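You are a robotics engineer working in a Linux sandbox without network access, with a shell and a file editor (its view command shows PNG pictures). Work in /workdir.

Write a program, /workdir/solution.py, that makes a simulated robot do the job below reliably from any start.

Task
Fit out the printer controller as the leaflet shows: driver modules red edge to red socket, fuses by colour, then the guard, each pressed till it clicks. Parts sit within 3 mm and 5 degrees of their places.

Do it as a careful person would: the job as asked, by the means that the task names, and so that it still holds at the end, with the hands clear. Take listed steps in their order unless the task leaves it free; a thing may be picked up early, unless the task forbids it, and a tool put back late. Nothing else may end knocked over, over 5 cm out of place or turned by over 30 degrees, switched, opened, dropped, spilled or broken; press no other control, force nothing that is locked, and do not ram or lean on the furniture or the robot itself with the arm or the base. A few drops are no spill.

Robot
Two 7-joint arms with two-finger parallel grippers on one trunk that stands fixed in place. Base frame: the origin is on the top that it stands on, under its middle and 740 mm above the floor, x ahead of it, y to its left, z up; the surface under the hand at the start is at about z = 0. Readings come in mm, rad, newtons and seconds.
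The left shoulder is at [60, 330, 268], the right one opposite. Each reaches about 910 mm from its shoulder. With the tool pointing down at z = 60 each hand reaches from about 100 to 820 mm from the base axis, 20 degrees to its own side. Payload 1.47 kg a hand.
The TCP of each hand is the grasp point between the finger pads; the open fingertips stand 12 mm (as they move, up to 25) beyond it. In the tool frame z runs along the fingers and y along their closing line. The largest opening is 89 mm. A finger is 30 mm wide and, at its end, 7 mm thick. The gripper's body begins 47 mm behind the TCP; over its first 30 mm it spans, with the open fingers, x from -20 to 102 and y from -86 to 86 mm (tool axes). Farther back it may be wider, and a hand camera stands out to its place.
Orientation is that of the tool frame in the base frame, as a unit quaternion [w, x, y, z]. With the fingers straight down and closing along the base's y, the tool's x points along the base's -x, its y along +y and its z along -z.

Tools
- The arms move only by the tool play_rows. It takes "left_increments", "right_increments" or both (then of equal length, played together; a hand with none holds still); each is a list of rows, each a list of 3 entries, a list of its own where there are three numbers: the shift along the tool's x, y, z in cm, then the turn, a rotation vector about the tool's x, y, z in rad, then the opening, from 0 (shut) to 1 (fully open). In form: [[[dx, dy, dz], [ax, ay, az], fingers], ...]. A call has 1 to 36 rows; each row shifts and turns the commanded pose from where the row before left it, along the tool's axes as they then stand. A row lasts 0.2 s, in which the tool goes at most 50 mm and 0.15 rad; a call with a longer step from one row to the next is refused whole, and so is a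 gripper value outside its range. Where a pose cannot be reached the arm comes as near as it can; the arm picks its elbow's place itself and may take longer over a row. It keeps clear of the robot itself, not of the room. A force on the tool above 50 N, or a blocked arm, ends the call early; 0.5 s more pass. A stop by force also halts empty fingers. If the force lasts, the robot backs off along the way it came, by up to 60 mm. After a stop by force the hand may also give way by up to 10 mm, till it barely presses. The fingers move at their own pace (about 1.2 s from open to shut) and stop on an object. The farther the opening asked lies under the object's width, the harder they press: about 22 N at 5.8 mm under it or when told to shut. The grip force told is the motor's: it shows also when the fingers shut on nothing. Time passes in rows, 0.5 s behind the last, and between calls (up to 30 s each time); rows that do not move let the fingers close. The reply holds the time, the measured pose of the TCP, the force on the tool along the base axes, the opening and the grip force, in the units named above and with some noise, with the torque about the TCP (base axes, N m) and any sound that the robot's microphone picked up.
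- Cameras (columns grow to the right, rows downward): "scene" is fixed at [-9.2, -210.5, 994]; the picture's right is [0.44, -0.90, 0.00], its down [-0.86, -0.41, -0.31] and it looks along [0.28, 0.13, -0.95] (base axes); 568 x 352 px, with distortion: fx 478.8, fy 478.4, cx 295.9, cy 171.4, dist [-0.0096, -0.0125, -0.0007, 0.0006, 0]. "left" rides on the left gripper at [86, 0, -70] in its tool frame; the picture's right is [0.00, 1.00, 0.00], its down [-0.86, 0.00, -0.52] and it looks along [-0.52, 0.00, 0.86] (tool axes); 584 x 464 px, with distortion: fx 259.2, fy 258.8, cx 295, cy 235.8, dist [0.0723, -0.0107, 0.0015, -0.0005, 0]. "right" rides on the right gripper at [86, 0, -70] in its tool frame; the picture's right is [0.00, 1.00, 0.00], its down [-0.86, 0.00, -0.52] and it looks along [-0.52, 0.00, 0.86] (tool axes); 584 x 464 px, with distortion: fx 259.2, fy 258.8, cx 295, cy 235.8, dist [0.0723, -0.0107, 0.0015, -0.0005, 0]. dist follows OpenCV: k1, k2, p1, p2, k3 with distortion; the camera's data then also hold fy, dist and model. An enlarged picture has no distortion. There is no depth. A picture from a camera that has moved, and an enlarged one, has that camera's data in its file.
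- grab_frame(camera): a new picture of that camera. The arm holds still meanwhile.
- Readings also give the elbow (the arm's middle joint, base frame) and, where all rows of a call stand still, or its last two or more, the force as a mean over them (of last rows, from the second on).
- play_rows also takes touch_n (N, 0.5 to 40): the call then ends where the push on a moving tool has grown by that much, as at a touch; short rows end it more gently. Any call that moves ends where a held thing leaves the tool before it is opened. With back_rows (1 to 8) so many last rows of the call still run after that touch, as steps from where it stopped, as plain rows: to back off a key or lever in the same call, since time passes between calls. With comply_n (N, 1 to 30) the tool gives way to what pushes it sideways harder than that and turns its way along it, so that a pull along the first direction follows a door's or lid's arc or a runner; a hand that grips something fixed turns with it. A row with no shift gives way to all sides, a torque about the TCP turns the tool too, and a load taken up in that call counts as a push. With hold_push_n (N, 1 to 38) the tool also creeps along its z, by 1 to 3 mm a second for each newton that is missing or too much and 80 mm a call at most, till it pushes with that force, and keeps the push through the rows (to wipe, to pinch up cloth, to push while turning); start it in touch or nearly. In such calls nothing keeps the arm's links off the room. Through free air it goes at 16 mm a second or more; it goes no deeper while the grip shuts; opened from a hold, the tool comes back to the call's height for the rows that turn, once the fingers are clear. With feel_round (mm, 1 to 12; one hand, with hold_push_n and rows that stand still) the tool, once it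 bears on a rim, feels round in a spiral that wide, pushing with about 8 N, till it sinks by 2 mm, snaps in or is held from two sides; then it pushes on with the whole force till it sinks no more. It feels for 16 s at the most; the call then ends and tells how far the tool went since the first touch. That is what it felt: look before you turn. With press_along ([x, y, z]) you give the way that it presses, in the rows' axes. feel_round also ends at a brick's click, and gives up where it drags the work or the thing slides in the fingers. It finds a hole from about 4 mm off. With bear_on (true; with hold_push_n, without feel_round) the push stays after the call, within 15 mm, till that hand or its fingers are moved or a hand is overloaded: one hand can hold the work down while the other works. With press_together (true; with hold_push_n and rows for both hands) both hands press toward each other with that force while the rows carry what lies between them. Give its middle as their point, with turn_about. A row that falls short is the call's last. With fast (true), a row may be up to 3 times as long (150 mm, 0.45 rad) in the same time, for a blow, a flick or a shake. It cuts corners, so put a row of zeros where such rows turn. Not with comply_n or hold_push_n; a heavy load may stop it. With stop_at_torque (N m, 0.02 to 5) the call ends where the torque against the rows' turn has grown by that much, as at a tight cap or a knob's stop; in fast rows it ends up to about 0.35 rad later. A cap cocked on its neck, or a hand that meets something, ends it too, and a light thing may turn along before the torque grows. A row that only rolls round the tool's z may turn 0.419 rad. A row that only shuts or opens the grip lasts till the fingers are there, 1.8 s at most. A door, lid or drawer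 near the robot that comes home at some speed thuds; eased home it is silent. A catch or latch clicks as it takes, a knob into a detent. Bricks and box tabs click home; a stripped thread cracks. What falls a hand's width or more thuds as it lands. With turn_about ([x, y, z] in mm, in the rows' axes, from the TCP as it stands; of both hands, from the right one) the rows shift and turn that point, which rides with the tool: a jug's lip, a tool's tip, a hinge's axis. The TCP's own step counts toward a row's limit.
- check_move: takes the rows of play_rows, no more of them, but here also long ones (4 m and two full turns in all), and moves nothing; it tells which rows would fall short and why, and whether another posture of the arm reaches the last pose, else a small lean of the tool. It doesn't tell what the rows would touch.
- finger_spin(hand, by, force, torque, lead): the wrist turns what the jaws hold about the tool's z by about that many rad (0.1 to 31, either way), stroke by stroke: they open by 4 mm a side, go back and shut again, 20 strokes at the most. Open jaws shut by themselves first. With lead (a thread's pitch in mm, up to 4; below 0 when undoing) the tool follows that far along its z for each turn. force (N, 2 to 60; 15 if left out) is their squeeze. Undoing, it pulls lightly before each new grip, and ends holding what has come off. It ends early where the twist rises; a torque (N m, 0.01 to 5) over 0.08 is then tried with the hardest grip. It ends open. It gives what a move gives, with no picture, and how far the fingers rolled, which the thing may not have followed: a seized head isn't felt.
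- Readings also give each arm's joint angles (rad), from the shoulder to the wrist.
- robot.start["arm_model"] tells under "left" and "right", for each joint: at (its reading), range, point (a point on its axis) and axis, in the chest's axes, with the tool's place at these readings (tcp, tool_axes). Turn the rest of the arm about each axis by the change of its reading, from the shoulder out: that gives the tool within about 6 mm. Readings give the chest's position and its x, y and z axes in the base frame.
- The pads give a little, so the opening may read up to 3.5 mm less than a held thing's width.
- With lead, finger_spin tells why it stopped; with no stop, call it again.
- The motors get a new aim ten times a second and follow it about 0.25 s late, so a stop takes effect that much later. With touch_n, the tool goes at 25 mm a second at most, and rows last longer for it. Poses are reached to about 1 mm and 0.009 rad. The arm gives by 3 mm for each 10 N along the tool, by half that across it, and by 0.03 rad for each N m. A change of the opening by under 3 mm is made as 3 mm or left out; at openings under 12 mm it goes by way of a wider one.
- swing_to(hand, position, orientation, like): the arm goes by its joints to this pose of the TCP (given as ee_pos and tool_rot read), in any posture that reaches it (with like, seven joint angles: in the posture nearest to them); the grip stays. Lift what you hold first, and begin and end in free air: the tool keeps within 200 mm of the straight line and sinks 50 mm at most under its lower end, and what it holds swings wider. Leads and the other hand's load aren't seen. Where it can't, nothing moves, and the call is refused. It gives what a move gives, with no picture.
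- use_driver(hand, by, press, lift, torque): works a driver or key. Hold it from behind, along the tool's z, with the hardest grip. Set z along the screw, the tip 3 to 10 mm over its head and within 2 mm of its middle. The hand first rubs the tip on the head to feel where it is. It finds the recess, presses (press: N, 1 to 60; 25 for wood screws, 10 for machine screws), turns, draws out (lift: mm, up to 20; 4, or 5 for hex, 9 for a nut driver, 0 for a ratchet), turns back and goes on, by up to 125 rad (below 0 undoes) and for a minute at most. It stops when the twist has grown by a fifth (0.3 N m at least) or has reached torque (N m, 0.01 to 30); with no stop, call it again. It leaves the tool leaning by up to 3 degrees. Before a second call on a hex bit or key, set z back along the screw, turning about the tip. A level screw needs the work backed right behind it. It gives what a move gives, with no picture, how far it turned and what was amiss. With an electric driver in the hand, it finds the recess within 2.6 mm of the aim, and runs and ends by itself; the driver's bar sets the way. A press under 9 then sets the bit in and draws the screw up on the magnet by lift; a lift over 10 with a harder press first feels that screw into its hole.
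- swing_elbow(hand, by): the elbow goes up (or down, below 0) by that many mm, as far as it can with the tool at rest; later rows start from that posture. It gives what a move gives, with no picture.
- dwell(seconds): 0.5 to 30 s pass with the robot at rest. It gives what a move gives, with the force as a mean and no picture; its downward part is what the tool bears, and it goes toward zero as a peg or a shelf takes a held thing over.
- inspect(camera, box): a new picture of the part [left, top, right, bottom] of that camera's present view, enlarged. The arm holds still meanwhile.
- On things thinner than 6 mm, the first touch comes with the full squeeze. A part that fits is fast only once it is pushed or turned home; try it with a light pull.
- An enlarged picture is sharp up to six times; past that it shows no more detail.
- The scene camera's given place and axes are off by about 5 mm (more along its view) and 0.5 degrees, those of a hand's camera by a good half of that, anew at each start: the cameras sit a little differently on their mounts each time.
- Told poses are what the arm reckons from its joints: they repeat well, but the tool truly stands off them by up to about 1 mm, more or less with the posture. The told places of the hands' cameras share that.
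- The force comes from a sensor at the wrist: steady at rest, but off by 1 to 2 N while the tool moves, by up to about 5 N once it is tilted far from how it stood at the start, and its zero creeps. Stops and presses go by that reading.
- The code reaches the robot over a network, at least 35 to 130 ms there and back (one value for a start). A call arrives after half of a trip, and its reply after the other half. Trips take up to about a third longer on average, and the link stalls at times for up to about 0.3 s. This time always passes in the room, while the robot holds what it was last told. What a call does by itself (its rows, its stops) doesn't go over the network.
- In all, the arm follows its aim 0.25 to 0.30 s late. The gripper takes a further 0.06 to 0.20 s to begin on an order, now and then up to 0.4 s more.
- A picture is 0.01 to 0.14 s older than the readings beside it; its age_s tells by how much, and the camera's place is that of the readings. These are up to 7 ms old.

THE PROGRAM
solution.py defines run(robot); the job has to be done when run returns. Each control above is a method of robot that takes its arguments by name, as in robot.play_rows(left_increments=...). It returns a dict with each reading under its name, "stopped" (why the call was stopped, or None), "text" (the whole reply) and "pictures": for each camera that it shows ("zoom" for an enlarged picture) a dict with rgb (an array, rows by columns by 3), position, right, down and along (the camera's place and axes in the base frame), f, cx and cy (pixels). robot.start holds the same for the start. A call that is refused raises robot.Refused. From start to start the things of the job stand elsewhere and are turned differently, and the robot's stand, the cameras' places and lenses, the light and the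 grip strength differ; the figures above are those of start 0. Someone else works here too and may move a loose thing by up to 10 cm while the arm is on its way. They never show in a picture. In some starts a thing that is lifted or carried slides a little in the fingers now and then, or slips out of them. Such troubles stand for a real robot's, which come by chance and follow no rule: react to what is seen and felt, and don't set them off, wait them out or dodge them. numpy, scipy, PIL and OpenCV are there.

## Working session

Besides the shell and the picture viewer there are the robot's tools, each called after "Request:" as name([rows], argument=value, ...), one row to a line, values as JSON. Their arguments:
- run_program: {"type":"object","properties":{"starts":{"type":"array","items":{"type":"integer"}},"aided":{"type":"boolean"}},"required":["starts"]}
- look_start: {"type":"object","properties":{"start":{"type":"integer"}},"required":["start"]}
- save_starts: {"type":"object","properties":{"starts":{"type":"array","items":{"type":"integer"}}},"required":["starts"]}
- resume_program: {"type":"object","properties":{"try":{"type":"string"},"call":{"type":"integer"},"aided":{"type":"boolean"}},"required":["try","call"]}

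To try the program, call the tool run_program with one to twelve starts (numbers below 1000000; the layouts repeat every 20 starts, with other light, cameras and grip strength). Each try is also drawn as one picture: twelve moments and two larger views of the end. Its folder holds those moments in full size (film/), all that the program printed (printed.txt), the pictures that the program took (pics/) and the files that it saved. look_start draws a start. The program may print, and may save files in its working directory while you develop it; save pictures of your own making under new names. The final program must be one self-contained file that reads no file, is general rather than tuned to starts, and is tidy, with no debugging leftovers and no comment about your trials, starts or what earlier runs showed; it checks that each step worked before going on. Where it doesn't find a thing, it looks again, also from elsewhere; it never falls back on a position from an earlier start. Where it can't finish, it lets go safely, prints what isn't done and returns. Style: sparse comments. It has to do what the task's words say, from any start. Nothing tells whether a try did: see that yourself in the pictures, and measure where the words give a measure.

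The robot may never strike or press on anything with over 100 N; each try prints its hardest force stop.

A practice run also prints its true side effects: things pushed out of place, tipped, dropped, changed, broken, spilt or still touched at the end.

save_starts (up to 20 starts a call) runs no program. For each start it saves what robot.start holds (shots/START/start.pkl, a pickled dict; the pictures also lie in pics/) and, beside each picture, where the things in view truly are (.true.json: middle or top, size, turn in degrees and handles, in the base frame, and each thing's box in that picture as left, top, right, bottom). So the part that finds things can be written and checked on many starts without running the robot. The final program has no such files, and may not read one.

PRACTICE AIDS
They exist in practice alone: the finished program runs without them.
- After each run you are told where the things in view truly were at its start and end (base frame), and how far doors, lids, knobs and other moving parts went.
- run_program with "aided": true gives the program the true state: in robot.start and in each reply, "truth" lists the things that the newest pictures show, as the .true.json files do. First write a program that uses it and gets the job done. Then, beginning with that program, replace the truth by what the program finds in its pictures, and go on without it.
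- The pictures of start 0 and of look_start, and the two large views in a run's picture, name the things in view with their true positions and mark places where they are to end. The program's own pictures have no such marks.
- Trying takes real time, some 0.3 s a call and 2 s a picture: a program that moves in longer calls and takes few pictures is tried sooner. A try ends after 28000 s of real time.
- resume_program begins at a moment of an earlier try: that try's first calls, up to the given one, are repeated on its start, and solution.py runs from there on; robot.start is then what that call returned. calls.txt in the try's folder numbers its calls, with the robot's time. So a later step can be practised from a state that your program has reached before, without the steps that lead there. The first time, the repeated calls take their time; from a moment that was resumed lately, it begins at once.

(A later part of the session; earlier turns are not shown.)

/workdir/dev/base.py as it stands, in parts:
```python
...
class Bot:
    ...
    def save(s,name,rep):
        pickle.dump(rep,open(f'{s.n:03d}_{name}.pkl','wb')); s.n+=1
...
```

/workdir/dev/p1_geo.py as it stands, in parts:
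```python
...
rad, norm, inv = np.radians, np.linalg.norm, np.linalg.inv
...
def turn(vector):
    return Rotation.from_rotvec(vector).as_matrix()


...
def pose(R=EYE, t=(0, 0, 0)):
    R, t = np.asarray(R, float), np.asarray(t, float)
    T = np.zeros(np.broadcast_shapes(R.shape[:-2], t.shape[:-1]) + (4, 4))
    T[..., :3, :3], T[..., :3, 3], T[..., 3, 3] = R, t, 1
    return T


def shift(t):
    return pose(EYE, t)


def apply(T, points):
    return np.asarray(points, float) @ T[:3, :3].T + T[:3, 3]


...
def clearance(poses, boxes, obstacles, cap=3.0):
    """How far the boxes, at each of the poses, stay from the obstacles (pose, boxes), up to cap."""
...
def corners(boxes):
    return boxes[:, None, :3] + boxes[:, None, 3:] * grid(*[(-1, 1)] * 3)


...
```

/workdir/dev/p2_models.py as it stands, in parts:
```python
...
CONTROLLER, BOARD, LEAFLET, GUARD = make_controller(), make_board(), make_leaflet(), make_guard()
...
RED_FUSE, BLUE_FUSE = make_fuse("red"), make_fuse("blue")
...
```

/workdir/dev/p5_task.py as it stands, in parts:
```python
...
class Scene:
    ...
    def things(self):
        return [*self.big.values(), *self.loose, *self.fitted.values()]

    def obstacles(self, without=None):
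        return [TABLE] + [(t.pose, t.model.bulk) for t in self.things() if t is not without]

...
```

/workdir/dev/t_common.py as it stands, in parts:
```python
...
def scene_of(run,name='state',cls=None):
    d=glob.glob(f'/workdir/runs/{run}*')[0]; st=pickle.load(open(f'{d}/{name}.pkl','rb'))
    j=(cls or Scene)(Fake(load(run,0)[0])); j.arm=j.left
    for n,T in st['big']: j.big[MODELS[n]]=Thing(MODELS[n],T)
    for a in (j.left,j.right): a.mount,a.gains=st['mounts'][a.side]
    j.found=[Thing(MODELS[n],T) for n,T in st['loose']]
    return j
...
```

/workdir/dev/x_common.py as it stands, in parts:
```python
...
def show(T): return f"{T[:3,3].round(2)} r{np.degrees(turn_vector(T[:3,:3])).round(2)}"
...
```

```bash
cd /workdir/dev; head -c 29000 p6_job.py
```

```text
SEAT, STAND, LAY = AIMS = "seat", "stand", "lay"
Plan = collections.namedtuple("Plan", "part grip aims")


class Planner(Scene):
    """Chooses grips and places. A part that cannot go straight to its seat is stood up or laid out first."""

    doubt, failed = 0.01, ()

    def free_spot(self, without=None):
        spots, others = SPOTS[self.arm.side], [t.shape for t in self.things() if t is not without]
        room = clearance(pose(EYE, spots), np.array([[0, 0, 20, 1, 1, 20.0]]), others, 170)
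        central = -0.3 * np.abs(spots - spots.mean(0) * X).sum(1)
        return spots[(room + central + rng.normal(0, 4, len(spots))).argmax()]

    def seats(self, model, seat):
        return self.big[CONTROLLER].pose @ shift(seat) @ np.array(model.turns)

    def places(self, part, seat, aim):
        """Poses in which a part may be left. One that stands on its head is also left to topple over."""
        model = part.model
        if aim == SEAT:
            return self.seats(model, seat)
        if aim == STAND and "fuse" in model.name:
            poses = np.array([self.big[BOARD].pose @ shift(stand) @ T for stand in STANDS for T in model.turns])
            others = [t.shape for t in self.things() if t is not part]
            return poses[clearance(raised(poses, 7), grown(model.solid, 2), others) > -1.6]
        middle, poses = self.free_spot(part), []
        rests = np.vstack([model.rests, unit(model.rests) * rad(130)]) if part.pose[2, 2] < -0.8 else model.rests
        for R in [EYE] if aim == STAND else turn(rests):
            for heading in rad([-125, -90, -55, 55, 90, 125] if aim == STAND else [-120, -105, 90, 110]):
                T = pose(turn(Z * (self.arm.heading(middle) + heading - np.arctan2(R[1, 2], R[0, 2]))) @ R, middle)
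                poses.append(raised(T, -lowest(T, model.solid)))
        return np.array(poses)

    def strain(self, tools, hand, obstacles, steepest):
        """How awkward and tight each tool pose is; inf where it will not do."""
        lean, twist = self.arm.posture(tools)
        lean, twist = np.degrees(norm(lean, axis=-1)), np.degrees(np.abs(twist))
        costs = np.where((lean < steepest) & (twist < 155), 0.2 * (lean / 60) ** 2 + 0.2 * (twist / 155) ** 4, np.inf)
        costs += 0.4 * self.arm.flips(tools)
        for rise, least, weight in ((0, 0, 0.01), (2.5, 0.8, 0.2), (10, 0.8, 0.05), (25, 0.8, 0.05)):
            ok = np.isfinite(costs)
            gaps = self.arm.clearance(backed_off(tools[ok], rise), hand, obstacles)
            costs[ok] += np.where(gaps > least, weight * (3 - gaps), np.inf)
        return costs

    def options(self, part, seat, aim):
        """Grips by which a loose part can be picked up and left as aimed: cost, part, grip and place."""
        model, obstacles = part.model, self.obstacles(part)
        places, steepest = self.places(part, seat, aim), 6 if aim == SEAT else 62
        for (index, hold), (spare, extra) in itertools.product(enumerate(model.holds), ((9, 0), (4.5, 0.3))):
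            if aim == SEAT and not hold.for_pressing or not len(places):
                continue
            poses, costs = grips(model, index)
            width = hold.size[hold.axis]
            hand = hand_boxes(width, width + spare)
            puts = raised(places, 1.5 * (aim == LAY))[:, None] @ inv(poses)
            ok = ((puts[..., 2, 2] < -np.cos(rad(steepest))) & (lowest(puts, hand[:4]) > 0)).any(0)
            poses, puts = poses[ok], puts[:, ok]
            picks = levelled(part.pose, hold) @ inv(poses)
            costs = costs[ok] + extra + self.strain(picks, hand, obstacles + [(part.pose, hold.keep_off)], 62)
            sights = (backed_off(picks, 25) @ MOUNT)[:, :3, 3] - part.centre
            costs += 0.3 * (first_hit(0 * sights + part.centre, sights, obstacles) < 1)
            costs += 0.4 * sum(alike(picks, tool) for tool in self.failed)
            best = np.argsort(costs + rng.normal(0, 0.08, len(costs)))[:min(160, np.isfinite(costs).sum())]
            tools = puts[:, best].reshape(-1, 4, 4)
            total = costs[best] + self.strain(tools, hand, obstacles, steepest).reshape(len(places), -1)
            if aim == STAND and "fuse" in model.name:
                total += 0.5 * ramp(angle(tools[:, :3, :3] @ (LENS - 25 * Z), Z), 35, 70).reshape(total.shape)
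            for p, g in np.argwhere(np.isfinite(total)):
                yield total[p, g], part, Grip(hold, width + spare, poses[best[g]]), places[p]

    def plan(self, parts, seat, aims, worst=np.inf):
        """The part and grip that get furthest towards the seat and that the arm can carry out."""
        arm = self.arm
        self.untwist()
        for k, aim in enumerate(aims):
            options = [option for part in parts for option in self.options(part, seat, aim)]
            options.sort(key=lambda option: option[0] + rng.normal(0, self.doubt))
            refused = np.zeros((0, 2, 4, 4))
            for cost, part, grip, place in options:
                if cost > (worst if aim == aims[-1] else 2.4) or len(refused) > 25:
                    break
                pick, put = both = np.stack([levelled(part.pose, grip.hold), place]) @ inv(grip.pose)
                if alike(refused, both).all(1).any():
                    continue
                arm.opening = grip.opening
                there, on = self.route(arm.aim, pick), self.route(pick, put, Thing(part.model, grip.pose))
                if there and on and arm.reaches(*there, pick, *on, put):
                    return Plan(part, grip, aims[k:])
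                refused = np.concatenate([refused, both[None]])
        return None

    def shoves(self, part):
        """Strokes of the shut fingers that push a part out into free room: cost, first and last tool pose."""
        obstacles, hand = self.obstacles(part), hand_boxes(0, 0)
        points = apply(part.pose, corners(part.model.solid)).reshape(-1, 3)
        low, high = points[:, 2].min(), points[:, 2].max()
        ways = turn(np.outer(rad(np.arange(0, 360, 15)), Z)) @ X
        for way in ways:
            path = shift(np.outer(np.arange(3, 31, 3), way) + 1.5 * Z) @ part.pose
            if clearance(path, part.model.solid, obstacles).min() < 0:
                continue
            ring = (part.centre + 30 * way + 25 * ways) * (1, 1, 0) + (low + 3) * Z
            crowded = np.mean(clearance(shift(ring), np.zeros((1, 6)), obstacles) < 0)
            crowded += 0.3 * (1 - way @ unit(SPOTS[self.arm.side].mean(0) - part.centre))
            behind = (part.centre - way * (((part.centre - points) @ way).max() + 2.5)) * (1, 1, 0)
            for quarter, aside, z in itertools.product(range(4), (0, 7, -7), np.arange(low + 1, high - 1.5, 1.5)):
                R = turn(Z * (np.arctan2(way[1], way[0]) + quarter * np.pi / 2)) @ DOWN
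                at = behind - way * (7 if quarter % 2 else 15) + aside * np.cross(Z, way) + Z * (z + fingertip(0))
                stroke = pose(R, at + np.outer(np.linspace(0, 32, 5), way))
                if abs(self.arm.posture(stroke[0])[1]) < 2.6 and self.arm.clearance(stroke, hand, obstacles).min() > 0.8:
                    yield crowded + (z - low) / (high - low) + abs(aside) / 20 + 0.2 * (quarter % 2 == 0), *stroke[::4]


class Job(Planner):
    """Picks, carries, sets down and presses, and checks each step."""

    def __init__(self, robot):
        super().__init__(robot)
        self.course, self.stale, self.checked, self.rest, self.worst = None, False, set(), None, None
        self.mishaps = Trouble, robot.Refused, ValueError, cv2.error

    def steer(self, goal, within=0.4):
        """Moves to a near goal. The joints stick a little, so a miss is mended by going up and down again."""
        self.go(goal, step=4, touch_n=4)
        for _ in range(5):
            miss = (goal - self.arm.pose)[:3, 3] * (1, 1, 0)
            if norm(miss) > within:
                aim = shift(0.4 * miss) @ self.arm.aim
                self.go(raised(aim, 5), aim, step=2.6)

    def sink(self, goal):
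        """Moves slowly to the goal and eases off till the hand barely presses. True if a touch came first."""
        arm, self.rest = self.arm, self.arm.force
        arm.move(goal, step=1, touch_n=3.5)
        touched = bool(arm.stopped)
        for _ in range(3):
            if (arm.force - self.rest)[2] > 0.7:
                arm.move(raised(arm.aim, (arm.force - self.rest)[2] / 2.5), step=1)
        return touched

    def shove(self, part):
        """Pushes a part that cannot be gripped well out into free room. False if there is no way to."""
        arm, arm.opening = self.arm, 0
        for _, first, last in sorted(self.shoves(part), key=lambda shove: shove[0] + rng.normal(0, self.doubt))[:20]:
            way = self.route(arm.aim, first)
            if way and arm.reaches(*way, first, last) and self.travel(raised(first, 25)):
                self.steer(raised(first, 10), 0.6)
                self.sink(raised(arm.aim, (first - arm.pose)[2, 3]))
                arm.move(shift((last - first)[:3, 3]) @ arm.aim, step=2, touch_n=3.5)
                self.go(shift((first - last)[:3, 3] / 10) @ arm.aim, raised(arm.aim, 25), step=5)
                self.loose.remove(part)
                self.examine(part.centre + (last - first)[:3, 3])
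                return True
        return False

    def grasp(self, plan):
        arm, part, grip = self.arm, plan.part, plan.grip
        model, hold, arm.opening = part.model, grip.hold, grip.opening
        self.failed += (levelled(part.pose, hold) @ inv(grip.pose),)
        if not self.travel(backed_off(self.failed[-1], 25)):
            raise Trouble(f"there is no way to the {model.name}")
        views = self.sights([arm.zoom(part.centre, 0.75 * model.span)], part)
        T, share = track(model, part.pose, views, LEVEL * (2, 2, 0, 0, 0, 0.05))
        if share < 0.45 or apart(T, part.pose, model.centre)[0] > 3:
            raise Trouble(f"the {model.name} is no longer where it was")
        part.pose = T
        goal, width = levelled(part.pose, hold) @ inv(grip.pose), hold.size[hold.axis]
        fingers = finger_boxes(grip.opening, grip.opening)
        to_touch = clearance(backed_off(goal, -2)[None], fingers, self.obstacles(part))[0] < -0.2
        self.steer(backed_off(goal, 10), 0.6)
        if not self.sink(backed_off(arm.aim, -apart(arm.pose, goal)[0] - 3.5 * to_touch)) and to_touch:
            self.go(backed_off(arm.aim, 1.5), step=1)
        if apart(arm.pose, goal)[0] > 4.2 or (arm.pose - goal)[2, 3] > 2.5:
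            raise Trouble(f"the fingers met something on their way to the {model.name}")
        arm.jaws(width - 10)
        if not -3 < arm.width - width < 1.5:
            raise Trouble(f"the fingers did not close squarely on the {model.name}")
        self.course, self.failed = plan, self.failed[:-1]

    def pick(self, plan):
        arm, part = self.arm, plan.part
        self.grasp(plan)
        self.loose.remove(part)
        self.held = Thing(part.model, arm.pose @ centred(inv(arm.pose) @ part.pose, plan.grip.hold, arm.middle), arm)
        self.go(backed_off(arm.aim, 25), step=5)
        self.go(raised(arm.aim, 20), step=10)
        self.check_held()

    def look_at_held(self, lower=0):
        arm, part = self.arm, self.held
        points = [(apply(part.pose, point), span) for point, span in part.model.sights]
        return [arm.zoom(point - Z * lower, span) for point, span in points if norm(point - apply(arm.pose, LENS)) < 160]

    def check_held(self, views=None):
        """Measures anew how the part lies in the fingers. It can slide and turn between the pads."""
        arm, part, hold = self.arm, self.held, self.course.grip.hold
        if not arm.gripping:
            raise Trouble(f"the {part.model.name} has left the fingers")
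        x, y, z = arm.pose[:3, :3].T
        slides = np.array([[*(2 * z), 0, 0, 0], [*(0.8 * x), 0, 0, 0], [*(0.4 * y), 0, 0, 0], [0, 0, 0, *(0.08 * y)]])
        squared = arm.pose @ centred(part.local, hold, arm.middle)
        T, share = track(part.model, squared, self.sights(views or self.look_at_held(), part), slides)
        if share < 0.34:
            raise Trouble(f"the {part.model.name} does not lie in the fingers as it should")
        if share > 0.7:
            arm.middle += 0.5 * (apply(inv(arm.pose) @ T, hold.centre)[1] - arm.middle)
        moved = norm(apply(T, corners(part.model.bulk)) - apply(part.pose, corners(part.model.bulk)), axis=2).max()
        part.pose = T if moved > 0.4 else arm.pose @ centred(part.local, hold, arm.middle)

    def let_go(self):
        arm = self.arm
        arm.jaws(max(self.course.grip.opening, arm.width + 4))
        self.held = None
        self.go(backed_off(arm.aim, 25), step=5)

    def check_base(self, base, views):
        """Measures anew where the controller or the board lies."""
        free = UPRIGHT if base.model is CONTROLLER else LEVEL
        T, share = refit(base.model, base.pose, self.sights(views, base), free * (1.8, 1.8, 0.4, 0, 0, 0.008),
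                         tries=20, reaches=(3, 2, 1.3, 0.8, 0.5, 0.4), free=free, firmness=3)
        if share < 0.4:
            raise Trouble(f"the {base.model.name} is no longer where it was")
        base.pose = T

    def line_up(self, base, local):
        """Brings the held part just over its place on a big thing, judging both in the same pictures."""
        arm, part = self.arm, self.held
        for look in range(3):
            views = self.look_at_held(12 * (look == 0))
            self.check_held(views)
            self.check_base(base, views)
            over = raised(base.pose @ local, part.model.prongs + (7 if part.model is GUARD else 3))
            if norm((over - part.pose)[:2, 3]) > 0.5 or max(apart(over, part.pose)) > 1.3:
                goal = over @ inv(part.local)
                if apart(goal, arm.pose)[1] > 6:
                    raise Trouble(f"the {part.model.name} has turned in the fingers")
                self.steer(goal)
            elif look:
                break
        return base.pose @ local

    def height_over(self, place):
        return (self.held.pose - place)[2, 3]

    def leave(self):
        """Lets go of a part that has been set down, and sees how it has come to lie."""
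        near = self.held.centre
        self.let_go()
        if not self.examine(near):
            raise Trouble("the part is not where it was set down")

    def lay(self, place):
        self.check_held()
        self.steer(raised(place, 7) @ inv(self.held.local), 2)
        self.sink(raised(self.arm.aim, -self.height_over(place) - 3))
        if self.height_over(place) > 5:
            raise Trouble(f"the {self.held.model.name} met something as it was set down")
        self.leave()

    def stand_fuse(self, place):
        """Sets the fuse into a stand, probing across the slot. The first touch tells how far off it was seen."""
        arm, part, board = self.arm, self.held, self.big[BOARD]
        place, rim = self.line_up(board, inv(board.pose) @ place), part.model.prongs
        for k, offset in enumerate((0, 0, 0.7, -0.7, 1.4, -1.4, 2.1, -2.1)):
            if k:
                self.go(raised(arm.aim, 3), step=3)
                self.steer(raised(place, rim + 3) @ shift(Y * offset) @ inv(part.local), 0.3)
            self.sink(raised(arm.aim, -self.height_over(place) - 0.5))
            if self.height_over(place) < 3:
                return self.leave()
            if not k:
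                sight = part.centre - apply(arm.pose, LENS)
                part.pose = shift(sight / sight[2] * np.clip(rim + 0.3 - self.height_over(place), -1.5, 1.5)) @ part.pose
        self.course = self.course._replace(aims=[LAY])
        raise Trouble("the fuse does not go into the stand")

    def insert(self, place, seat):
        """Presses the held part into its seat and lets go. On the rim it first feels round for the holes."""
        arm, part, controller = self.arm, self.held, self.big[CONTROLLER]
        local, prongs = inv(controller.pose) @ place, part.model.prongs
        for attempt in range(3):
            place, clicks = self.line_up(controller, local), arm.clicks
            self.sink(raised(arm.aim, -self.height_over(place) - 1))
            if self.height_over(place) > prongs + 4:
                break
            arm.bear(6, self.rest)
            if self.height_over(place) > prongs - 2 - 0.7 * attempt:
                arm.bear(1, self.rest)
                arm.feel_round()
            if arm.clicks == clicks and self.height_over(place) < prongs - 2 and apart(part.pose, place)[0] < prongs - 1:
                arm.bear(19, self.rest)
            arm.bear(1, self.rest)
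            if arm.clicks > clicks:
                self.fitted[seat] = Thing(part.model, place, controller)
                return self.let_go()
            self.go(raised(arm.aim, prongs + 6), step=3)
        self.course = self.course._replace(aims=self.course.aims[1:])
        raise Trouble(f"the {part.model.name} does not click home")

    def deliver(self, seat):
        """Leaves the held part as far on its way as the grip allows."""
        arm, part = self.arm, self.held
        hand = hand_boxes(arm.width, self.course.grip.opening)
        for aim in self.course.aims:
            places = self.places(part, seat, aim)
            tools = places @ inv(part.local)
            costs = self.strain(raised(tools, 2.5), hand, self.obstacles(), 12 if aim == SEAT else 68)
            for k in np.argsort(costs + rng.normal(0, self.doubt, len(costs)))[:np.isfinite(costs).sum()]:
                way = self.route(arm.aim, tools[k])
                if way and arm.reaches(*way, tools[k]) and self.travel(raised(tools[k], part.model.prongs + 22)):
                    if aim == SEAT:
                        return self.insert(places[k], seat)
                    if aim == STAND and "fuse" in part.model.name:
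                        return self.stand_fuse(places[k])
                    return self.lay(places[k])
        self.put_aside()

    def reach_over(self, point):
        """Brings the TCP to a point with the fingers straight down, at any twist that gets there."""
        if not any(self.travel(self.arm.tool(point, twist)) for twist in rad([0, 60, -60, 120, -120])):
            raise Trouble(f"the {self.arm.side} arm finds no way")

    def put_aside(self):
        """Sets down by touch a part that is held in an unknown or useless way."""
        self.reach_over(self.free_spot() + Z * 70)
        self.sink(raised(self.arm.aim, -48))
        self.held.pose = self.arm.pose @ shift(Z * 20)
        self.leave()

    def take(self, model, seat):
        """Picks up a part of the model or, where none can be gripped, makes room for that."""
        if self.stale or not any(part.model is model for part in self.loose):
            self.survey(model)
        self.stale, parts = False, [part for part in self.loose if part.model is model]
        seats = self.seats(model, seat)
        there = [part for part in parts if any(np.less(apart(part.pose, T), (5, 10)).all() for T in seats)]
        if there or not parts:
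            # In its seat a part is easily overlooked among the controller's own colours.
            self.loose = [part for part in self.loose if part not in there]
            self.fitted[seat] = Thing(model, there[0].pose if there else seats[0], self.big[CONTROLLER])
            return
        plan = self.plan(parts, seat, [SEAT] if model is GUARD else AIMS, self.worst)
        self.worst += 0.3 * (not plan)
        if not plan and model is not GUARD:
            if any(self.shove(part) for part in parts):
                return
            near = [other for other in self.loose if any(norm(other.centre - part.centre) < 45 for part in parts)]
            plan = self.plan(near, seat, [LAY])
        if not plan:
            raise Trouble(f"the {model.name} cannot be gripped where it lies")
        self.pick(plan)

    def is_home(self, seat):
        """Measures from two sides how a part sits in its seat. One that is not there counts as loose again."""
        part, controller, views = self.fitted[seat], self.big[CONTROLLER], []
        model = part.model
        for view in self.glimpses(part.centre, 1.3 * model.span, part):
            if model is not GUARD:
                before = controller.pose
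                self.check_base(controller, [view])
                for earlier in views:
                    earlier.pose = controller.pose @ inv(before) @ earlier.pose
            views.append(view)
            if len(views) < 2:
                continue
            sights = self.sights(views, part)
            T, share = track(model, part.pose, sights, np.eye(6) * (1, 1, 3, 0.04, 0.04, 0.02))
            T, score = way_round(model, fit_edges(model, T, sights, (0.6, 0.4), firmness=0.3)[0], sights)
            place = min(self.seats(model, seat), key=lambda place: apart(T, place)[1])
            (off, turned), high = apart(T, place), (T - place)[2, 3]
            if share > 0.5 and score > 0 and high < model.prongs - 1.5 and off < model.prongs and turned < 12:
                part.pose = T
                return high < 1.6 and turned < 4.2 and (off < 2.9 or model is GUARD)
            if len(views) > 3:
                break
        del self.fitted[seat]
        raise Trouble(f"the {model.name} is not in its seat")

    def secure(self, seat):
        """Makes sure that a part is home, gripping it and pressing again while it is not."""
        part = self.fitted[seat]
        for _ in range(3):
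            if self.is_home(seat):
                return
            plan = self.plan([part], seat, [SEAT])
            if plan:
                self.grasp(plan)
                self.arm.bear(21, self.rest)
                self.arm.bear(1, self.rest)
                self.let_go()
        raise Trouble(f"the {part.model.name} does not go home")

    def back_away(self):
        """Rises clear of the table and of the other arm, with what the fingers still hold."""
        arm = self.arm
        arm.aim = arm.pose
        if not (self.held and arm.gripping):
            self.held = None
            arm.jaws(arm.width + 5)
        if arm.pose[2, 3] < 150:
            arm.move(backed_off(arm.aim, 25), step=5)
            arm.move(raised(arm.aim, 30), step=10)
        away = (arm.pose[:3, 3] - arm.shoulder * (1, -1, 1)) * (1, 1, 0)
        if norm(away) < 220:
            arm.move(shift(50 * unit(away) + 15 * Z) @ arm.aim, step=5, touch_n=4)

    def recover(self, model, seat):
        """Backs away and finds the big things anew. A part lost over its seat is first sought there."""
        if self.held and self.held.model is model and not self.arm.gripping:
            place = self.seats(model, seat)[0]
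            if apart(self.held.pose, place)[0] < 40:
                self.fitted[seat] = Thing(model, place, self.big[CONTROLLER])
        self.back_away()
        if self.held and model is GUARD:
            self.put_aside()
        if self.held or seat in self.fitted:
            next(self.overviews())
        if self.held:
            try:
                self.check_held()
            except Trouble:
                self.put_aside()

    def fit(self, model, seat):
        """Gets one part home, trying anew after each trouble. False if it has to give up."""
        troubles, unsure, self.worst, self.failed = 0, False, 1.6, ()
        self.checked.discard(seat)
        for attempt in range(50):
            self.doubt = 0.01 + 0.015 * attempt
            try:
                if unsure:
                    self.recover(model, seat)
                unsure = False
                self.use(self.right if model is GUARD else self.left)
                if self.arm.mount is MOUNT:
                    self.calibrate()
                if seat not in self.fitted and not self.held:
                    self.take(model, seat)
                if self.held:
                    self.deliver(seat)
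                if seat in self.fitted:
                    self.secure(seat)
                    self.checked.add(seat)
                    return True
            except self.mishaps as trouble:
                print("trying again:", trouble)
                unsure, self.stale, troubles = True, True, troubles + 1
                if troubles > 14:
                    break
        return False

    def finish(self):
        """Sets down whatever is still held and takes the hand out of the way."""
        for step in (self.back_away, lambda: self.held and self.put_aside(), self.park):
            try:
                step()
            except self.mishaps as trouble:
                print("while leaving:", trouble)


def run(robot):
    job = Job(robot)
    # The small parts are all checked once more before the guard covers them.
    done = all(job.fit(model, seat) for model, seat in STEPS[:-1] + STEPS)
    job.finish()
    if done:
        print("All parts and the guard are home.")
    else:
        print("Not done:", ", ".join(model.name for model, seat in STEPS if seat not in job.checked))
```

```bash
cd /workdir/dev; cat x_common.py x6.py x7.py; cat t_common.py t_opt.py t_shove.py; cat lg.sh lg2.sh; ls ../runs/029_start56 | head -80
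```

```text
import pickle
_n=[0]
LOG=open('log.txt','w',buffering=1) if __import__('os').getcwd()!='/workdir/dev' else __import__('sys').stdout
def keep(name,obj):
    pickle.dump(obj,open(f'{_n[0]:03d}_{name}.pkl','wb')); _n[0]+=1
class Spy:
    def __init__(s,robot): s.r=robot; s.start=robot.start; s.Refused=robot.Refused; s.truth={}; s.last=robot.start; s.n=0; s.seen={}
    def __getattr__(s,k):
        def f(**a):
            r=getattr(s.r,k)(**a); s.n+=1
            if k in('inspect','grab_frame'):
                keep('zoom',dict(s.last,**r,camera=a['camera'])); s.truth=r.get('truth')
                for t in s.truth or []: s.seen[(t['name'],tuple(t['centre']))]=t
            elif k!='check_move':
                s.last=r; side='left' if 'left_increments' in a or a.get('hand')=='left' else 'right'
                o={x:y for x,y in a.items() if 'increments' not in x}
                extra={k:v for k,v in r.items() if not k.startswith(('left','right','chest','truth','text','pictures','time','stopped','arm_model'))}
                print(f"[{s.n}] {side[0]} {len(a.get(side+'_increments',[]))} {o or ''} t={r['time']:.1f} p={r[side+'_ee_pos']} w={r[side+'_width']}/{r[side+'_grip_force']:.0f} F={r[side+'_wrist_force']} el={r[side+'_elbow'][2]:.0f} q={np.round(r[side+'_joint angles'],1).tolist()} {r['stopped'] or ''} {extra or ''}",file=LOG)
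            else:
                bad=[v for x,v in r.items() if 'fall short' in x and v]
                if bad: print(f'[{s.n}] check: {str(bad)[:200]}',file=LOG)
            return r
        return f
def show(T): return f"{T[:3,3].round(2)} r{np.degrees(turn_vector(T[:3,:3])).round(2)}"
def state(j,name='state'):
    f=lambda ts:[(t.model.name,t.pose) for t in ts]
    pickle.dump(dict(big=f(j.big.values()),loose=f(j.loose),fitted=f(j.fitted.values()),mounts={a.side:(a.mount,a.gains) for a in (j.left,j.right)}),open(name+'.pkl','wb'))
NAMES={'blue module':'blue driver module','gold module':'gold driver module','red fuse':'red blade fuse','blue fuse':'blue blade fuse','orange guard':'board guard','controller':'printer controller','board':'module board','leaflet':'controller leaflet'}
def compare(j,r):
    out=[]
    for t in j.things():
        c=apply(t.pose,corners(np.vstack([t.model.solid,t.model.glass]))).reshape(-1,3)
        l=corners(t.model.solid).reshape(-1,3); c=apply(t.pose,(l.min(0)+l.max(0))/2)
        if t.model is LEAFLET: c=apply(t.pose,[0,148.5,0])
        if t.model in (CONTROLLER,BOARD): c=t.centre
        cand=[x for x in r.seen.values() if x['name']==NAMES[t.model.name]]
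        if not cand: out.append(f'{t.model.name} ?'); continue
        x=min(cand,key=lambda x:norm(c-x['centre']))
        out.append(f"{t.model.name} {(c-x['centre']).round().astype(int).tolist()} {angle(t.pose[:3,2],Z):.0f}/{x['tilt']}")
    print('; '.join(out), '| missing',[m.name for m in j.missing()])
np.set_printoptions(suppress=True)
_tr=[]
def trace(cls,name,fmt=lambda a,r:''):
    f=getattr(cls,name)
    def g(self,*a,**k):
        import time
        t=time.time(); print(f'> {name} z#{_n[0]}',file=LOG)
        try: r=f(self,*a,**k)
        except Trouble as e:
            if not hasattr(e,'told'): _tr.append(str(e))
            if len(_tr)>3 and len(set(_tr[-4:]))==1 and 'seen' in _tr[-1]: print('ABORT',e); raise SystemExit
            if not hasattr(e,'told'): e.told=1; print(f'!!! TROUBLE in {name}: {e} z#{_n[0]-1}',file=LOG); state(self,f'trouble{_n[0]}')
            raise
        print(f'< {name} {time.time()-t:.0f}s {fmt(self,a,r)}',file=LOG); return r
    setattr(cls,name,g)
def spy_fn(name,fmt):
    f=globals()[name]
    def g(*a,**k):
        r=f(*a,**k); s=fmt(a,k,r)
        if s: print('   '+s+f' zoom#{_n[0]-1}',file=LOG)
        return r
    globals()[name]=g
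_d=lambda a,f:f'{a[0].name} {f[1]:.2f} d={(apply(f[0],a[0].centre)-apply(a[1],a[0].centre)).round(2)} {apart(f[0],a[1])[1]:.1f}deg'
spy_fn('find_part',lambda a,k,f:f'find {a[0].name} {len(a[2])} {a[1].round()} {f[1]:.2f} {f[2]:.0f} tilt {angle(f[0][:3,2],Z):.0f}')
spy_fn('refit',lambda a,k,f:'refit '+_d(a,f) if k.get('firmness')==3 else '')
spy_fn('track',lambda a,k,f:'track '+_d(a,f))
spy_fn('locate',lambda a,k,f:f'locate {a[0].name} {f[1]:.2f} {f[2]:.0f} {f[0][:3,3].round()}')
def fplan(j,a,r):
    state(j,f'plan{_n[0]}')
    if not r: return 'NONE'
    part,g,aim=r; l,t=j.arm.posture(part.pose@inv(g.pose))
    print(f'   grip force {j.arm.reply[j.arm.side+"_grip_force"]}',file=LOG) if 0 else 0
    return f'{part.model.name} at {part.centre.round()} tilt {angle(part.pose[:3,2],Z):.0f} -> {aim[0]} axis {g.hold.axis} w {g.hold.size[g.hold.axis]} open {g.opening} lean {np.degrees(norm(l)):.0f} twist {np.degrees(t):.0f} hold at {apply(g.pose,g.hold.centre).round(1)} phi {angle(g.pose[:3,2],-Z):.0f}'
trace(Job,'plan',fplan)
for n in ('survey','pick','deliver','insert','stand_fuse','lay','calibrate','put_aside','secure','take','recover','use','shove'): trace(Job,n,lambda j,a,r:'')
trace(Job,'line_up',lambda j,a,r:f'miss {(r-j.held.pose)[:3,3].round(2)} {apart(r,j.held.pose)[1]:.1f}deg')
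trace(Job,'check_held',lambda j,a,r:f'G {apply(j.held.local,j.course.grip.hold.centre).round(1)} turned {apart(j.held.local,j.course.grip.pose)[1]:.1f}')
trace(Job,'is_home',lambda j,a,r:f'{r} off {(j.fitted[a[0]].local[:3,3]-a[0]).round(2)} tilt {angle(j.fitted[a[0]].local[:3,2],Z):.1f}')
_h=Job.height_over
def _ho(j,p):
    r=_h(j,p); print(f'   height {r:.2f}',file=LOG); return r
Job.height_over=_ho
_run=run
def run(robot):
    import time
    r=Spy(robot); t0=time.time(); jobs=[]
    init=Job.__init__
    def keep_job(j,*a): init(j,*a); jobs.append(j)
    Job.__init__=keep_job
    _run(r); j=jobs[0]
    state(j)
    print(f'{time.time()-t0:.0f}s real, {j.arm.reply["time"]:.0f}s sim, {_n[0]} pictures')
import sys,glob,pickle,time,os
sys.path.insert(0,'/workdir/dev')
for _p in sorted(glob.glob('/workdir/dev/p[0-9]_*.py')): exec(compile(open(_p).read(),_p,'exec'))
from show import grid as mosaic, load
def L(s,name,k=0):
    f=sorted(glob.glob(f'/workdir/runs/00[56]_start{s}/*_{name}.pkl'))
    f=[x for x in f if not '005_start30' in x][k]
    r=pickle.load(open(f,'rb')); return r,list(r['pictures'].values())[0]
def start_of(s): return pickle.load(open(sorted(glob.glob(f'/workdir/runs/00[56]_start{s}/start.pkl'))[-1],'rb'))
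def overlay(v,items,up=1,crop=None):
    im=cv2.resize((255*(np.clip(v.rgb,0,255)/255.)**0.7).astype(np.uint8),None,fx=up,fy=up,interpolation=cv2.INTER_CUBIC)
    for m,T in items:
        P=apply(T,m.contour(apply(inv(T),v.eye))[0]); P=P[v.clear(P)]
        for x,y in (v.project(P)+.5)*up-.5:
            if abs(x)<5000 and abs(y)<5000: cv2.circle(im,(int(round(x)),int(round(y))),1,(0,255,255),-1)
    if crop: 
        h,w=im.shape[:2]; im=im[int(h*crop):int(h*(1-crop)),int(w*crop):int(w*(1-crop))]
    return np.ascontiguousarray(im)
exec(open('/workdir/dev/x_common.py').read())
def toolpose(r,side='left'): return pose(Rotation.from_quat(np.roll(r[side+'_tool_rot'],-1)).as_matrix(),r[side+'_ee_pos'])
def mkview(r,p=None,side='left',mount=MOUNT,gains=1.0):
    p=p or list(r['pictures'].values())[0]; T=toolpose(r,side)
    return View(p,T@mount,gains,[(T,sight_boxes(r[side+"_width"]))])
M0=MOUNT@pose(turn(rad([0.01,-0.21,0.14])),[-0.37,1.86,1.86])
MODELS={m.name:m for m in (CONTROLLER,BOARD,LEAFLET,GUARD,BLUE_MODULE,GOLD_MODULE,RED_FUSE,BLUE_FUSE)}
class Fake:
    Refused=KeyError
    def __init__(s,start): s.start=start
def scene_of(run,name='state',cls=None):
    d=glob.glob(f'/workdir/runs/{run}*')[0]; st=pickle.load(open(f'{d}/{name}.pkl','rb'))
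    j=(cls or Scene)(Fake(load(run,0)[0])); j.arm=j.left
    for n,T in st['big']: j.big[MODELS[n]]=Thing(MODELS[n],T)
    for a in (j.left,j.right): a.mount,a.gains=st['mounts'][a.side]
    j.found=[Thing(MODELS[n],T) for n,T in st['loose']]
    return j
def rv(j,run,i):
    r,p=load(run,i); a=j.left if r['camera']=='left' else j.right
    return mkview(r,p,a.side,a.mount,a.gains)
def truth_near(run,i,model,T):
    l=corners(model.bulk).reshape(-1,3); c=apply(T,(l.min(0)+l.max(0))/2)
    x=min([t for t in load(run,i)[0]['truth'] if 'driver' in t['name'] or 'fuse' in t['name'] or t['name']=='board guard'],key=lambda t:norm(c-t['centre']))
    good=x['name']==NAMES[model.name] and norm((c-x['centre'])-(0,0,.8))<1.8 and abs(angle(T[:3,2],Z)-x['tilt'])<3
    return good,f"{x['name']} {(c-x['centre']).round().astype(int).tolist()} {angle(T[:3,2],Z):.0f}/{x['tilt']}"
from t_common import *
run=sys.argv[1]
for n in sys.argv[2:]:
    j=scene_of(run,'plan'+n,Job); j.loose=j.found
    st=pickle.load(open(glob.glob(f'/workdir/runs/{run}*')[0]+f'/plan{n}.pkl','rb'))
    for p in j.loose:
        if norm(p.centre[:2]-(390,280))>50: continue
        R=p.pose[:3,:3]
        print(n,p.model.name,p.centre.round(1),'tilt',angle(R[:,2],Z).round(),'x.z',R[2,0].round(2),'heading',np.degrees(np.arctan2(R[1,2],R[0,2])-j.arm.heading(p.centre)).round(),'low',lowest(p.pose,p.model.solid).round(1))
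        for aim in AIMS:
            o=sorted(x[0] for x in j.options(p,SOCKETS[3],aim)); print('   ',aim,len(o),np.round(o[:3],2))
from t_common import *
for a in sys.argv[1:]:
    run,name=a.split(':')
    j=scene_of(run,name,cls=Job); j.loose=j.found
    for part in j.loose:
        seat=dict(STEPS)[part.model]; line=f'{run} {part.model.name:12s} {part.centre.round()} tilt {angle(part.pose[:3,2],Z):3.0f} low {lowest(part.pose,part.model.boxes):.1f}'
        for aim in (SEAT,STAND,LAY):
            o=sorted(j.options(part,seat,aim),key=lambda o:o[0])
            if o: line+=f' | {aim} {o[0][0]:.2f}'
        t0=time.time(); s=sorted(j.shoves(part),key=lambda s:s[0])
        if s: line+=f' || {len(s)} shoves best {s[0][0]:.2f} from {s[0][1][:3,3].round()} way {unit((s[0][2]-s[0][1])[:3,3]).round(2)} {time.time()-t0:.1f}s'
        else: line+=f' || no shove {time.time()-t0:.1f}s'
        print(line)
#!/bin/bash
# lg.sh RUN [tail n] : compact log
f=$(ls -d /workdir/runs/$1*|head -1)/log.txt
sed -E "s/ el=[0-9]+ q=\[[^]]*\]//; s/\{'touch_n': ([0-9.]+)\}/T\1/; s/stopped in row ([0-9]+) \((left|right) hand\):/STOP\1/; s/; the commanded pose.*//; s/the left tool went since the first touch/went/" $f | grep -v '^>' | cut -c1-${W:-190}
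#!/bin/bash
# without the surveys
W=${W:-150} /workdir/dev/lg.sh $1 >/dev/null
f=$(ls -d /workdir/runs/$1*|head -1)/log.txt
sed -E "s/ el=[0-9]+ q=\[[^]]*\]//; s/\{'touch_n': ([0-9.]+)\}/T\1/; s/stopped in row ([0-9]+) \((left|right) hand\):/STOP\1/; s/; the commanded pose[^{]*//; s/the (left|right) tool went since the first touch/went/; s/ the force on the tool changed by as much as was asked//; s/\{'hold_push_n': ([0-9]+)(, 'feel_round': [0-9.]+)?\}/PUSH\1/; s/ t=[0-9.]+//; s/it sank and bears again, or is held from two sides/sank/; s/ +/ /g" $f | awk '/^> survey/{s=1} /^< survey|TROUBLE/{s=0} !s' | grep -v -E '^>|check:|^< (take|deliver|pick|recover|use|lay)|\] [lr] 6 p|w=88' | cut -c1-${W:-150}
000_zoom.pkl
001_zoom.pkl
002_zoom.pkl
003_zoom.pkl
004_zoom.pkl
005_zoom.pkl
006_zoom.pkl
007_zoom.pkl
008_zoom.pkl
009_zoom.pkl
010_zoom.pkl
011_zoom.pkl
012_zoom.pkl
013_zoom.pkl
014_zoom.pkl
015_zoom.pkl
016_zoom.pkl
017_zoom.pkl
018_zoom.pkl
019_zoom.pkl
020_zoom.pkl
021_zoom.pkl
022_zoom.pkl
023_zoom.pkl
024_zoom.pkl
025_zoom.pkl
026_zoom.pkl
027_zoom.pkl
028_zoom.pkl
029_zoom.pkl
030_zoom.pkl
031_zoom.pkl
032_zoom.pkl
033_zoom.pkl
034_zoom.pkl
035_zoom.pkl
036_zoom.pkl
037_zoom.pkl
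038_zoom.pkl
039_zoom.pkl
040_zoom.pkl
041_zoom.pkl
042_zoom.pkl
043_zoom.pkl
044_zoom.pkl
045_zoom.pkl
046_zoom.pkl
047_zoom.pkl
048_zoom.pkl
049_zoom.pkl
050_zoom.pkl
051_zoom.pkl
052_zoom.pkl
053_zoom.pkl
054_zoom.pkl
055_zoom.pkl
056_zoom.pkl
057_zoom.pkl
058_zoom.pkl
059_zoom.pkl
060_zoom.pkl
061_zoom.pkl
062_zoom.pkl
063_zoom.pkl
064_zoom.pkl
065_zoom.pkl
066_zoom.pkl
067_zoom.pkl
068_zoom.pkl
069_zoom.pkl
070_zoom.pkl
071_zoom.pkl
072_zoom.pkl
073_zoom.pkl
074_zoom.pkl
075_zoom.pkl
076_zoom.pkl
077_zoom.pkl
078_zoom.pkl
079_zoom.pkl
```

```bash
cd /workdir/dev; ls ../runs/029_start56 | grep -v zoom; ls ../runs/029_start56/film; cat pics.py; W=170 ./lg2.sh 029_start56 | grep -n -E "TROUBLE|< plan|< shove|find " | tail -60
```

```text
calls.txt
film
film.png
log.txt
pics
plan102.pkl
plan111.pkl
plan119.pkl
plan127.pkl
plan135.pkl
plan143.pkl
plan151.pkl
plan159.pkl
plan167.pkl
plan175.pkl
plan184.pkl
plan194.pkl
plan22.pkl
plan28.pkl
plan33.pkl
plan40.pkl
plan45.pkl
plan50.pkl
plan57.pkl
plan63.pkl
plan68.pkl
plan74.pkl
plan76.pkl
plan84.pkl
plan93.pkl
printed.txt
solution.py
state.pkl
trouble102.pkl
trouble111.pkl
trouble119.pkl
trouble127.pkl
trouble135.pkl
trouble143.pkl
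trouble151.pkl
trouble159.pkl
trouble167.pkl
trouble175.pkl
trouble184.pkl
trouble194.pkl
trouble76.pkl
trouble84.pkl
trouble93.pkl
00_0s.png
01_43s.png
02_108s.png
03_154s.png
04_216s.png
05_346s.png
06_484s.png
07_747s.png
08_880s.png
09_1033s.png
10_1280s.png
11_1482s.png
import sys
from show import *
ims=[];lab=[]
for a in sys.argv[3:]:
    run,ids=a.split(':')
    for i in ids.split(','): ims.append(load(run,i)[1]['rgb']); lab.append(f'{run} {i}')
grid(ims,'/workdir/v/a.png',int(sys.argv[1]),float(sys.argv[2]),lab)
310:< plan 1s NONE
311:< shove 1s 
312:< plan 1s NONE
313:!!! TROUBLE in take: the red fuse cannot be gripped where it lies z#75
315:< plan 1s NONE
316:< shove 1s 
317:< plan 1s NONE
318:!!! TROUBLE in take: the red fuse cannot be gripped where it lies z#83
320:< plan 1s NONE
321:< shove 1s 
322:< plan 1s NONE
323:!!! TROUBLE in take: the red fuse cannot be gripped where it lies z#92
325:< plan 1s NONE
326:< shove 0s 
327:< plan 1s NONE
328:!!! TROUBLE in take: the red fuse cannot be gripped where it lies z#101
330:< plan 1s NONE
331:< shove 0s 
332:< plan 0s NONE
333:!!! TROUBLE in take: the red fuse cannot be gripped where it lies z#110
335:< plan 1s NONE
336:< shove 0s 
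337:< plan 1s NONE
338:!!! TROUBLE in take: the red fuse cannot be gripped where it lies z#118
340:< plan 1s NONE
341:< shove 1s 
342:< plan 1s NONE
343:!!! TROUBLE in take: the red fuse cannot be gripped where it lies z#126
345:< plan 1s NONE
346:< shove 1s 
347:< plan 1s NONE
348:!!! TROUBLE in take: the red fuse cannot be gripped where it lies z#134
350:< plan 1s NONE
351:< shove 0s 
352:< plan 1s NONE
353:!!! TROUBLE in take: the red fuse cannot be gripped where it lies z#142
355:< plan 3s NONE
356:< shove 1s 
357:< plan 1s NONE
358:!!! TROUBLE in take: the red fuse cannot be gripped where it lies z#150
360:< plan 1s NONE
361:< shove 0s 
362:< plan 1s NONE
363:!!! TROUBLE in take: the red fuse cannot be gripped where it lies z#158
365:< plan 1s NONE
366:< shove 1s 
367:< plan 1s NONE
368:!!! TROUBLE in take: the red fuse cannot be gripped where it lies z#166
370:< plan 1s NONE
371:< shove 0s 
372:< plan 1s NONE
373:!!! TROUBLE in take: the red fuse cannot be gripped where it lies z#174
375:< plan 1s NONE
376:< shove 1s 
377:< plan 1s NONE
378:!!! TROUBLE in take: the red fuse cannot be gripped where it lies z#183
380:< plan 1s NONE
381:< shove 0s 
382:< plan 1s NONE
383:!!! TROUBLE in take: the red fuse cannot be gripped where it lies z#193
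```

```bash
cd /workdir/dev; W=190 ./lg2.sh 029_start56 | sed -n 283,310p; python3 pics.py 3 0.8 029_start56:69,70,71,72,74,75; cat ../runs/029_start56/printed.txt | tail -5
```

```text
[367] l 13 T3.5 p=[228.6, -103.0, 87.7] w=15.2/23 F=[0.0, 0.3, 0.0] STOP3
 height 8.54
[368] l 4 p=[228.8, -102.6, 86.7] w=15.2/24 F=[-0.7, -0.9, 1.4] 
[369] l 4 p=[229.0, -102.7, 85.9] w=15.2/23 F=[-1.1, 0.4, 3.4] 
[370] l 3 p=[229.0, -102.9, 85.5] w=15.2/23 F=[-1.2, 1.1, 4.8] 
[371] l 3 p=[229.0, -102.9, 85.5] w=15.2/22 F=[-1.3, 1.0, 4.8] 
[372] l 3 p=[229.0, -103.3, 85.0] w=15.2/23 F=[-1.4, 1.6, 6.5] 
 height 5.85
[373] l 4 p=[229.0, -103.3, 85.3] w=15.2/23 F=[-0.6, -0.1, 1.4] 
[374] l 10 PUSH20 p=[228.2, -103.2, 78.6] w=14.8/23 F=[0.0, 0.3, 1.4] STOP10 sank{'went': [-0.7, 0.0, -6.7], 'heard': 'snap'}
[375] l 4 p=[228.2, -103.3, 78.6] w=23.9/0 F=[-0.3, 0.3, 0.3] 
[376] l 7 p=[227.9, -103.3, 103.7] w=23.9/0 F=[-0.3, 0.3, 0.1] 
< insert 62s 
 refit controller 0.83 d=[ 0.15 -0.43 0.51] 0.3deg zoom#72
 refit controller 0.74 d=[-0.6 -0.2 0.01] 0.1deg zoom#73
 track gold module 0.73 d=[-0.23 0.03 -1. ] 0.6deg zoom#73
< is_home 12s True off [ 0.36 -0.01 -0.86] tilt 0.8
< secure 12s 
< plan 3s NONE
[385] l 19 p=[383.2, 56.5, 119.4] w=0.0/21 F=[-0.3, 0.2, 0.0] 
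[386] l 16 T5 p=[383.1, 57.1, 50.6] w=0.0/21 F=[-0.1, 0.1, 0.0] 
[387] l 6 T4 p=[383.3, 57.1, 35.6] w=0.0/22 F=[-0.3, 0.3, 0.1] 
[388] l 12 T3.5 p=[382.8, 56.4, 26.0] w=0.0/21 F=[-0.3, 0.2, 0.0] 
[389] l 19 T3.5 p=[382.7, 89.2, 25.7] w=0.0/21 F=[0.0, 0.3, 0.1] 
[390] l 9 p=[383.0, 88.6, 50.7] w=0.0/21 F=[-0.1, 0.2, 0.0] 
 find red fuse 2 [372. 107. 2.] 0.74 222 tilt 87 zoom#75
< shove 50s 
< plan 1s NONE
trying again: the red fuse cannot be gripped where it lies
trying again: the red fuse cannot be gripped where it lies
trying again: the red fuse cannot be gripped where it lies
Not done: red fuse, blue fuse, orange guard
2102s real, 1482s sim, 194 pictures
```

View /workdir/v/a.png

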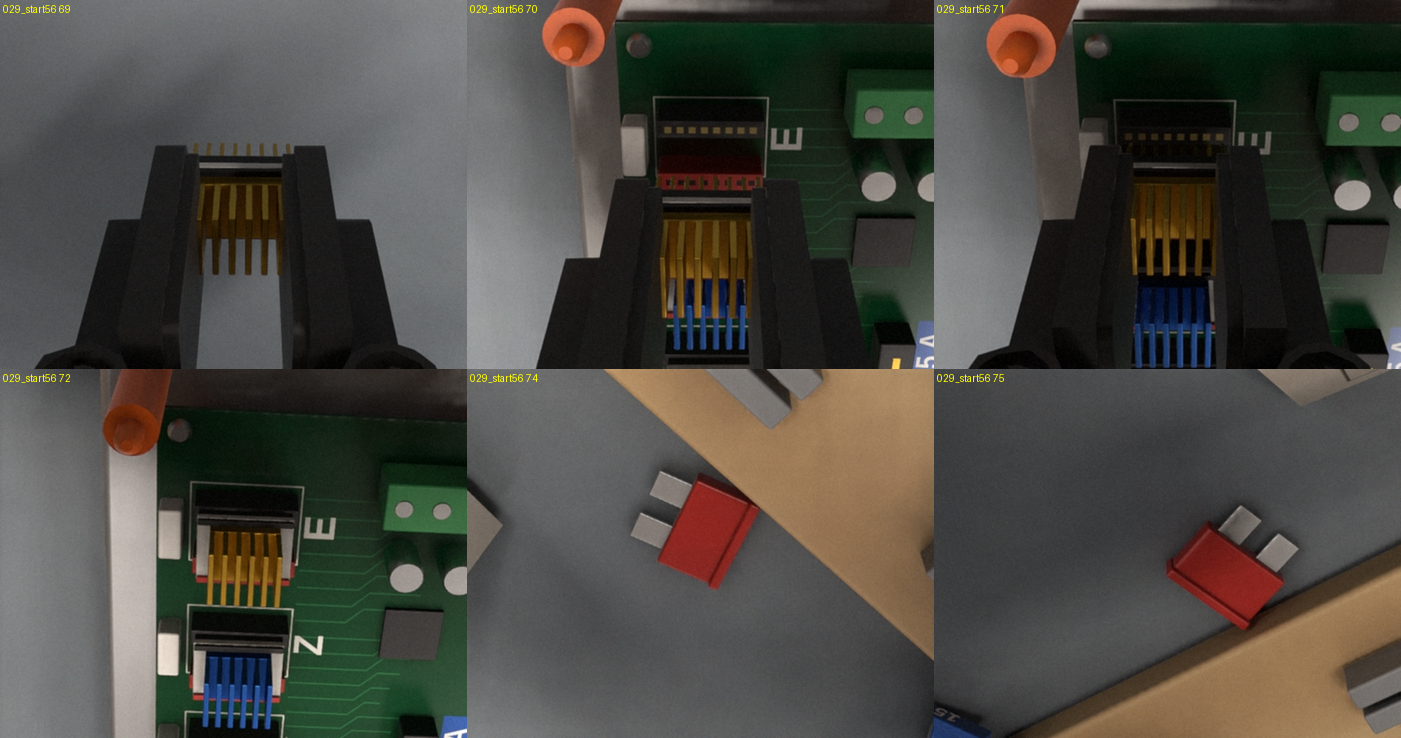

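```bash
cd /workdir/dev; cat > t_56.py <<'E'
from t_common import *
j=scene_of('029_start56','plan84',Job); j.loose=j.found
for t in j.things(): print(t.model.name,show(t.pose), np.degrees(np.arctan2(t.pose[1,0],t.pose[0,0])).round())
part=[p for p in j.loose if p.model is RED_FUSE][0]
ob=j.obstacles(part)
for t in j.things():
    if t is not part: print(t.model.name, clearance(part.pose[None],part.model.solid,[t.shape],50))
ways = turn(np.outer(rad(np.arange(0, 360, 15)), Z)) @ X
for way in ways:
    path = shift(np.outer(np.arange(3, 31, 3), way) + 1.5 * Z) @ part.pose
    print(way.round(2), clearance(path, part.model.solid, ob).round(1))
print(apply(j.big[LEAFLET].pose,corners(LEAFLET.solid))[0].round())
print(apply(j.big[BOARD].pose,corners(BOARD.solid))[0].round())
E
python3 t_56.py; python3 -c "
from PIL import Image
im=Image.open('/workdir/runs/029_start56/film/11_1482s.png'); print(im.size); im.save('/workdir/v/a.png')"
```

```text
controller [268.43 -71.14  39.16] r[   0.07    0.07 -166.76] -167.0
leaflet [ 400.5  -128.68    0.  ] r[ 49.09 -49.3  -80.13] -90.0
board [285.66 104.16   8.6 ] r[  0.     0.   -83.82] -84.0
blue fuse [357.39 177.78   8.03] r[-60.25 113.9  -95.68] -133.0
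red fuse [374.4   99.77   1.67] r[  25.15 -109.08 -115.37] -154.0
controller [50.]
leaflet [22.04338787]
board [-0.63951603]
blue fuse [49.98233906]
[1. 0. 0.] [1. 1. 1. 1. 1. 1. 1. 1. 1. 1.]
[0.97 0.26 0.  ] [1. 1. 1. 1. 1. 1. 1. 1. 1. 1.]
[0.87 0.5  0.  ] [1. 1. 1. 1. 1. 1. 1. 1. 1. 1.]
[0.71 0.71 0.  ] [1. 1. 1. 1. 1. 1. 1. 1. 1. 1.]
[0.5  0.87 0.  ] [1. 1. 1. 1. 1. 1. 1. 1. 1. 1.]
[0.26 0.97 0.  ] [0.4 1.  1.  1.  1.  1.  1.  1.  1.  1. ]
[0. 1. 0.] [-0.3  0.   0.3  0.7  1.   1.   1.   1.   1.   1. ]
[-0.26  0.97  0.  ] [-1.1 -1.6 -2.  -2.5 -2.9 -3.4 -3.9 -4.3 -4.8 -5.2]
[-0.5   0.87  0.  ] [-1.9 -3.1 -4.3 -5.5 -6.7 -7.1 -7.1 -7.1 -7.1 -7.1]
[-0.71  0.71  0.  ] [-2.5 -4.4 -6.3 -7.1 -7.1 -7.1 -7.1 -7.1 -7.1 -7.1]
[-0.87  0.5   0.  ] [-3.1 -5.5 -7.1 -7.1 -7.1 -7.1 -7.1 -7.1 -7.1 -7.1]
[-0.97  0.26  0.  ] [-3.4 -6.2 -7.1 -7.1 -7.1 -7.1 -7.1 -7.1 -7.1 -7.1]
[-1.  0.  0.] [-3.6 -6.6 -7.1 -7.1 -7.1 -7.1 -7.1 -7.1 -7.1 -7.1]
[-0.97 -0.26  0.  ] [-3.6 -6.6 -7.1 -7.1 -7.1 -7.1 -7.1 -7.1 -7.1 -7.1]
[-0.87 -0.5   0.  ] [-3.4 -6.1 -7.1 -7.1 -7.1 -7.1 -7.1 -7.1 -7.1 -7.1]
[-0.71 -0.71  0.  ] [-3.  -5.3 -7.1 -7.1 -7.1 -7.1 -7.1 -7.1 -7.1 -7.1]
[-0.5  -0.87  0.  ] [-2.4 -4.2 -6.  -7.1 -7.1 -7.1 -7.1 -7.1 -7.1 -7.1]
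[-0.26 -0.97  0.  ] [-1.7 -2.8 -3.9 -5.  -6.1 -7.1 -7.1 -7.1 -7.1 -7.1]
[-0. -1.  0.] [-1.  -1.3 -1.6 -1.9 -2.3 -2.6 -2.9 -3.2 -3.5 -3.9]
[ 0.26 -0.97  0.  ] [-0.2  0.3  0.7  1.   1.   1.   1.   1.   1.   1. ]
[ 0.5  -0.87  0.  ] [0.6 1.  1.  1.  1.  1.  1.  1.  1.  1. ]
[ 0.71 -0.71  0.  ] [ 1.   1.   1.   1.   1.   1.   1.   1.  -0.2 -2.1]
[ 0.87 -0.5   0.  ] [ 1.   1.   1.   1.   1.   1.   1.   1.   0.1 -1.5]
[ 0.97 -0.26  0.  ] [1. 1. 1. 1. 1. 1. 1. 1. 1. 1.]
[[ 482.   81.  -41.]
 [ 401.   81.    0.]
 [ 616.   80.  225.]
 [ 535.   81.  265.]
 [ 480. -339.  -41.]
 [ 400. -339.    0.]
 [ 614. -340.  225.]
 [ 534. -339.  265.]]
[[204. 161.  -0.]
 [204. 161.   9.]
 [353. 177.  -0.]
 [353. 177.   9.]
 [218.  31.  -0.]
 [218.  31.   9.]
 [367.  48.  -0.]
 [367.  48.   9.]]
(640, 400)
```

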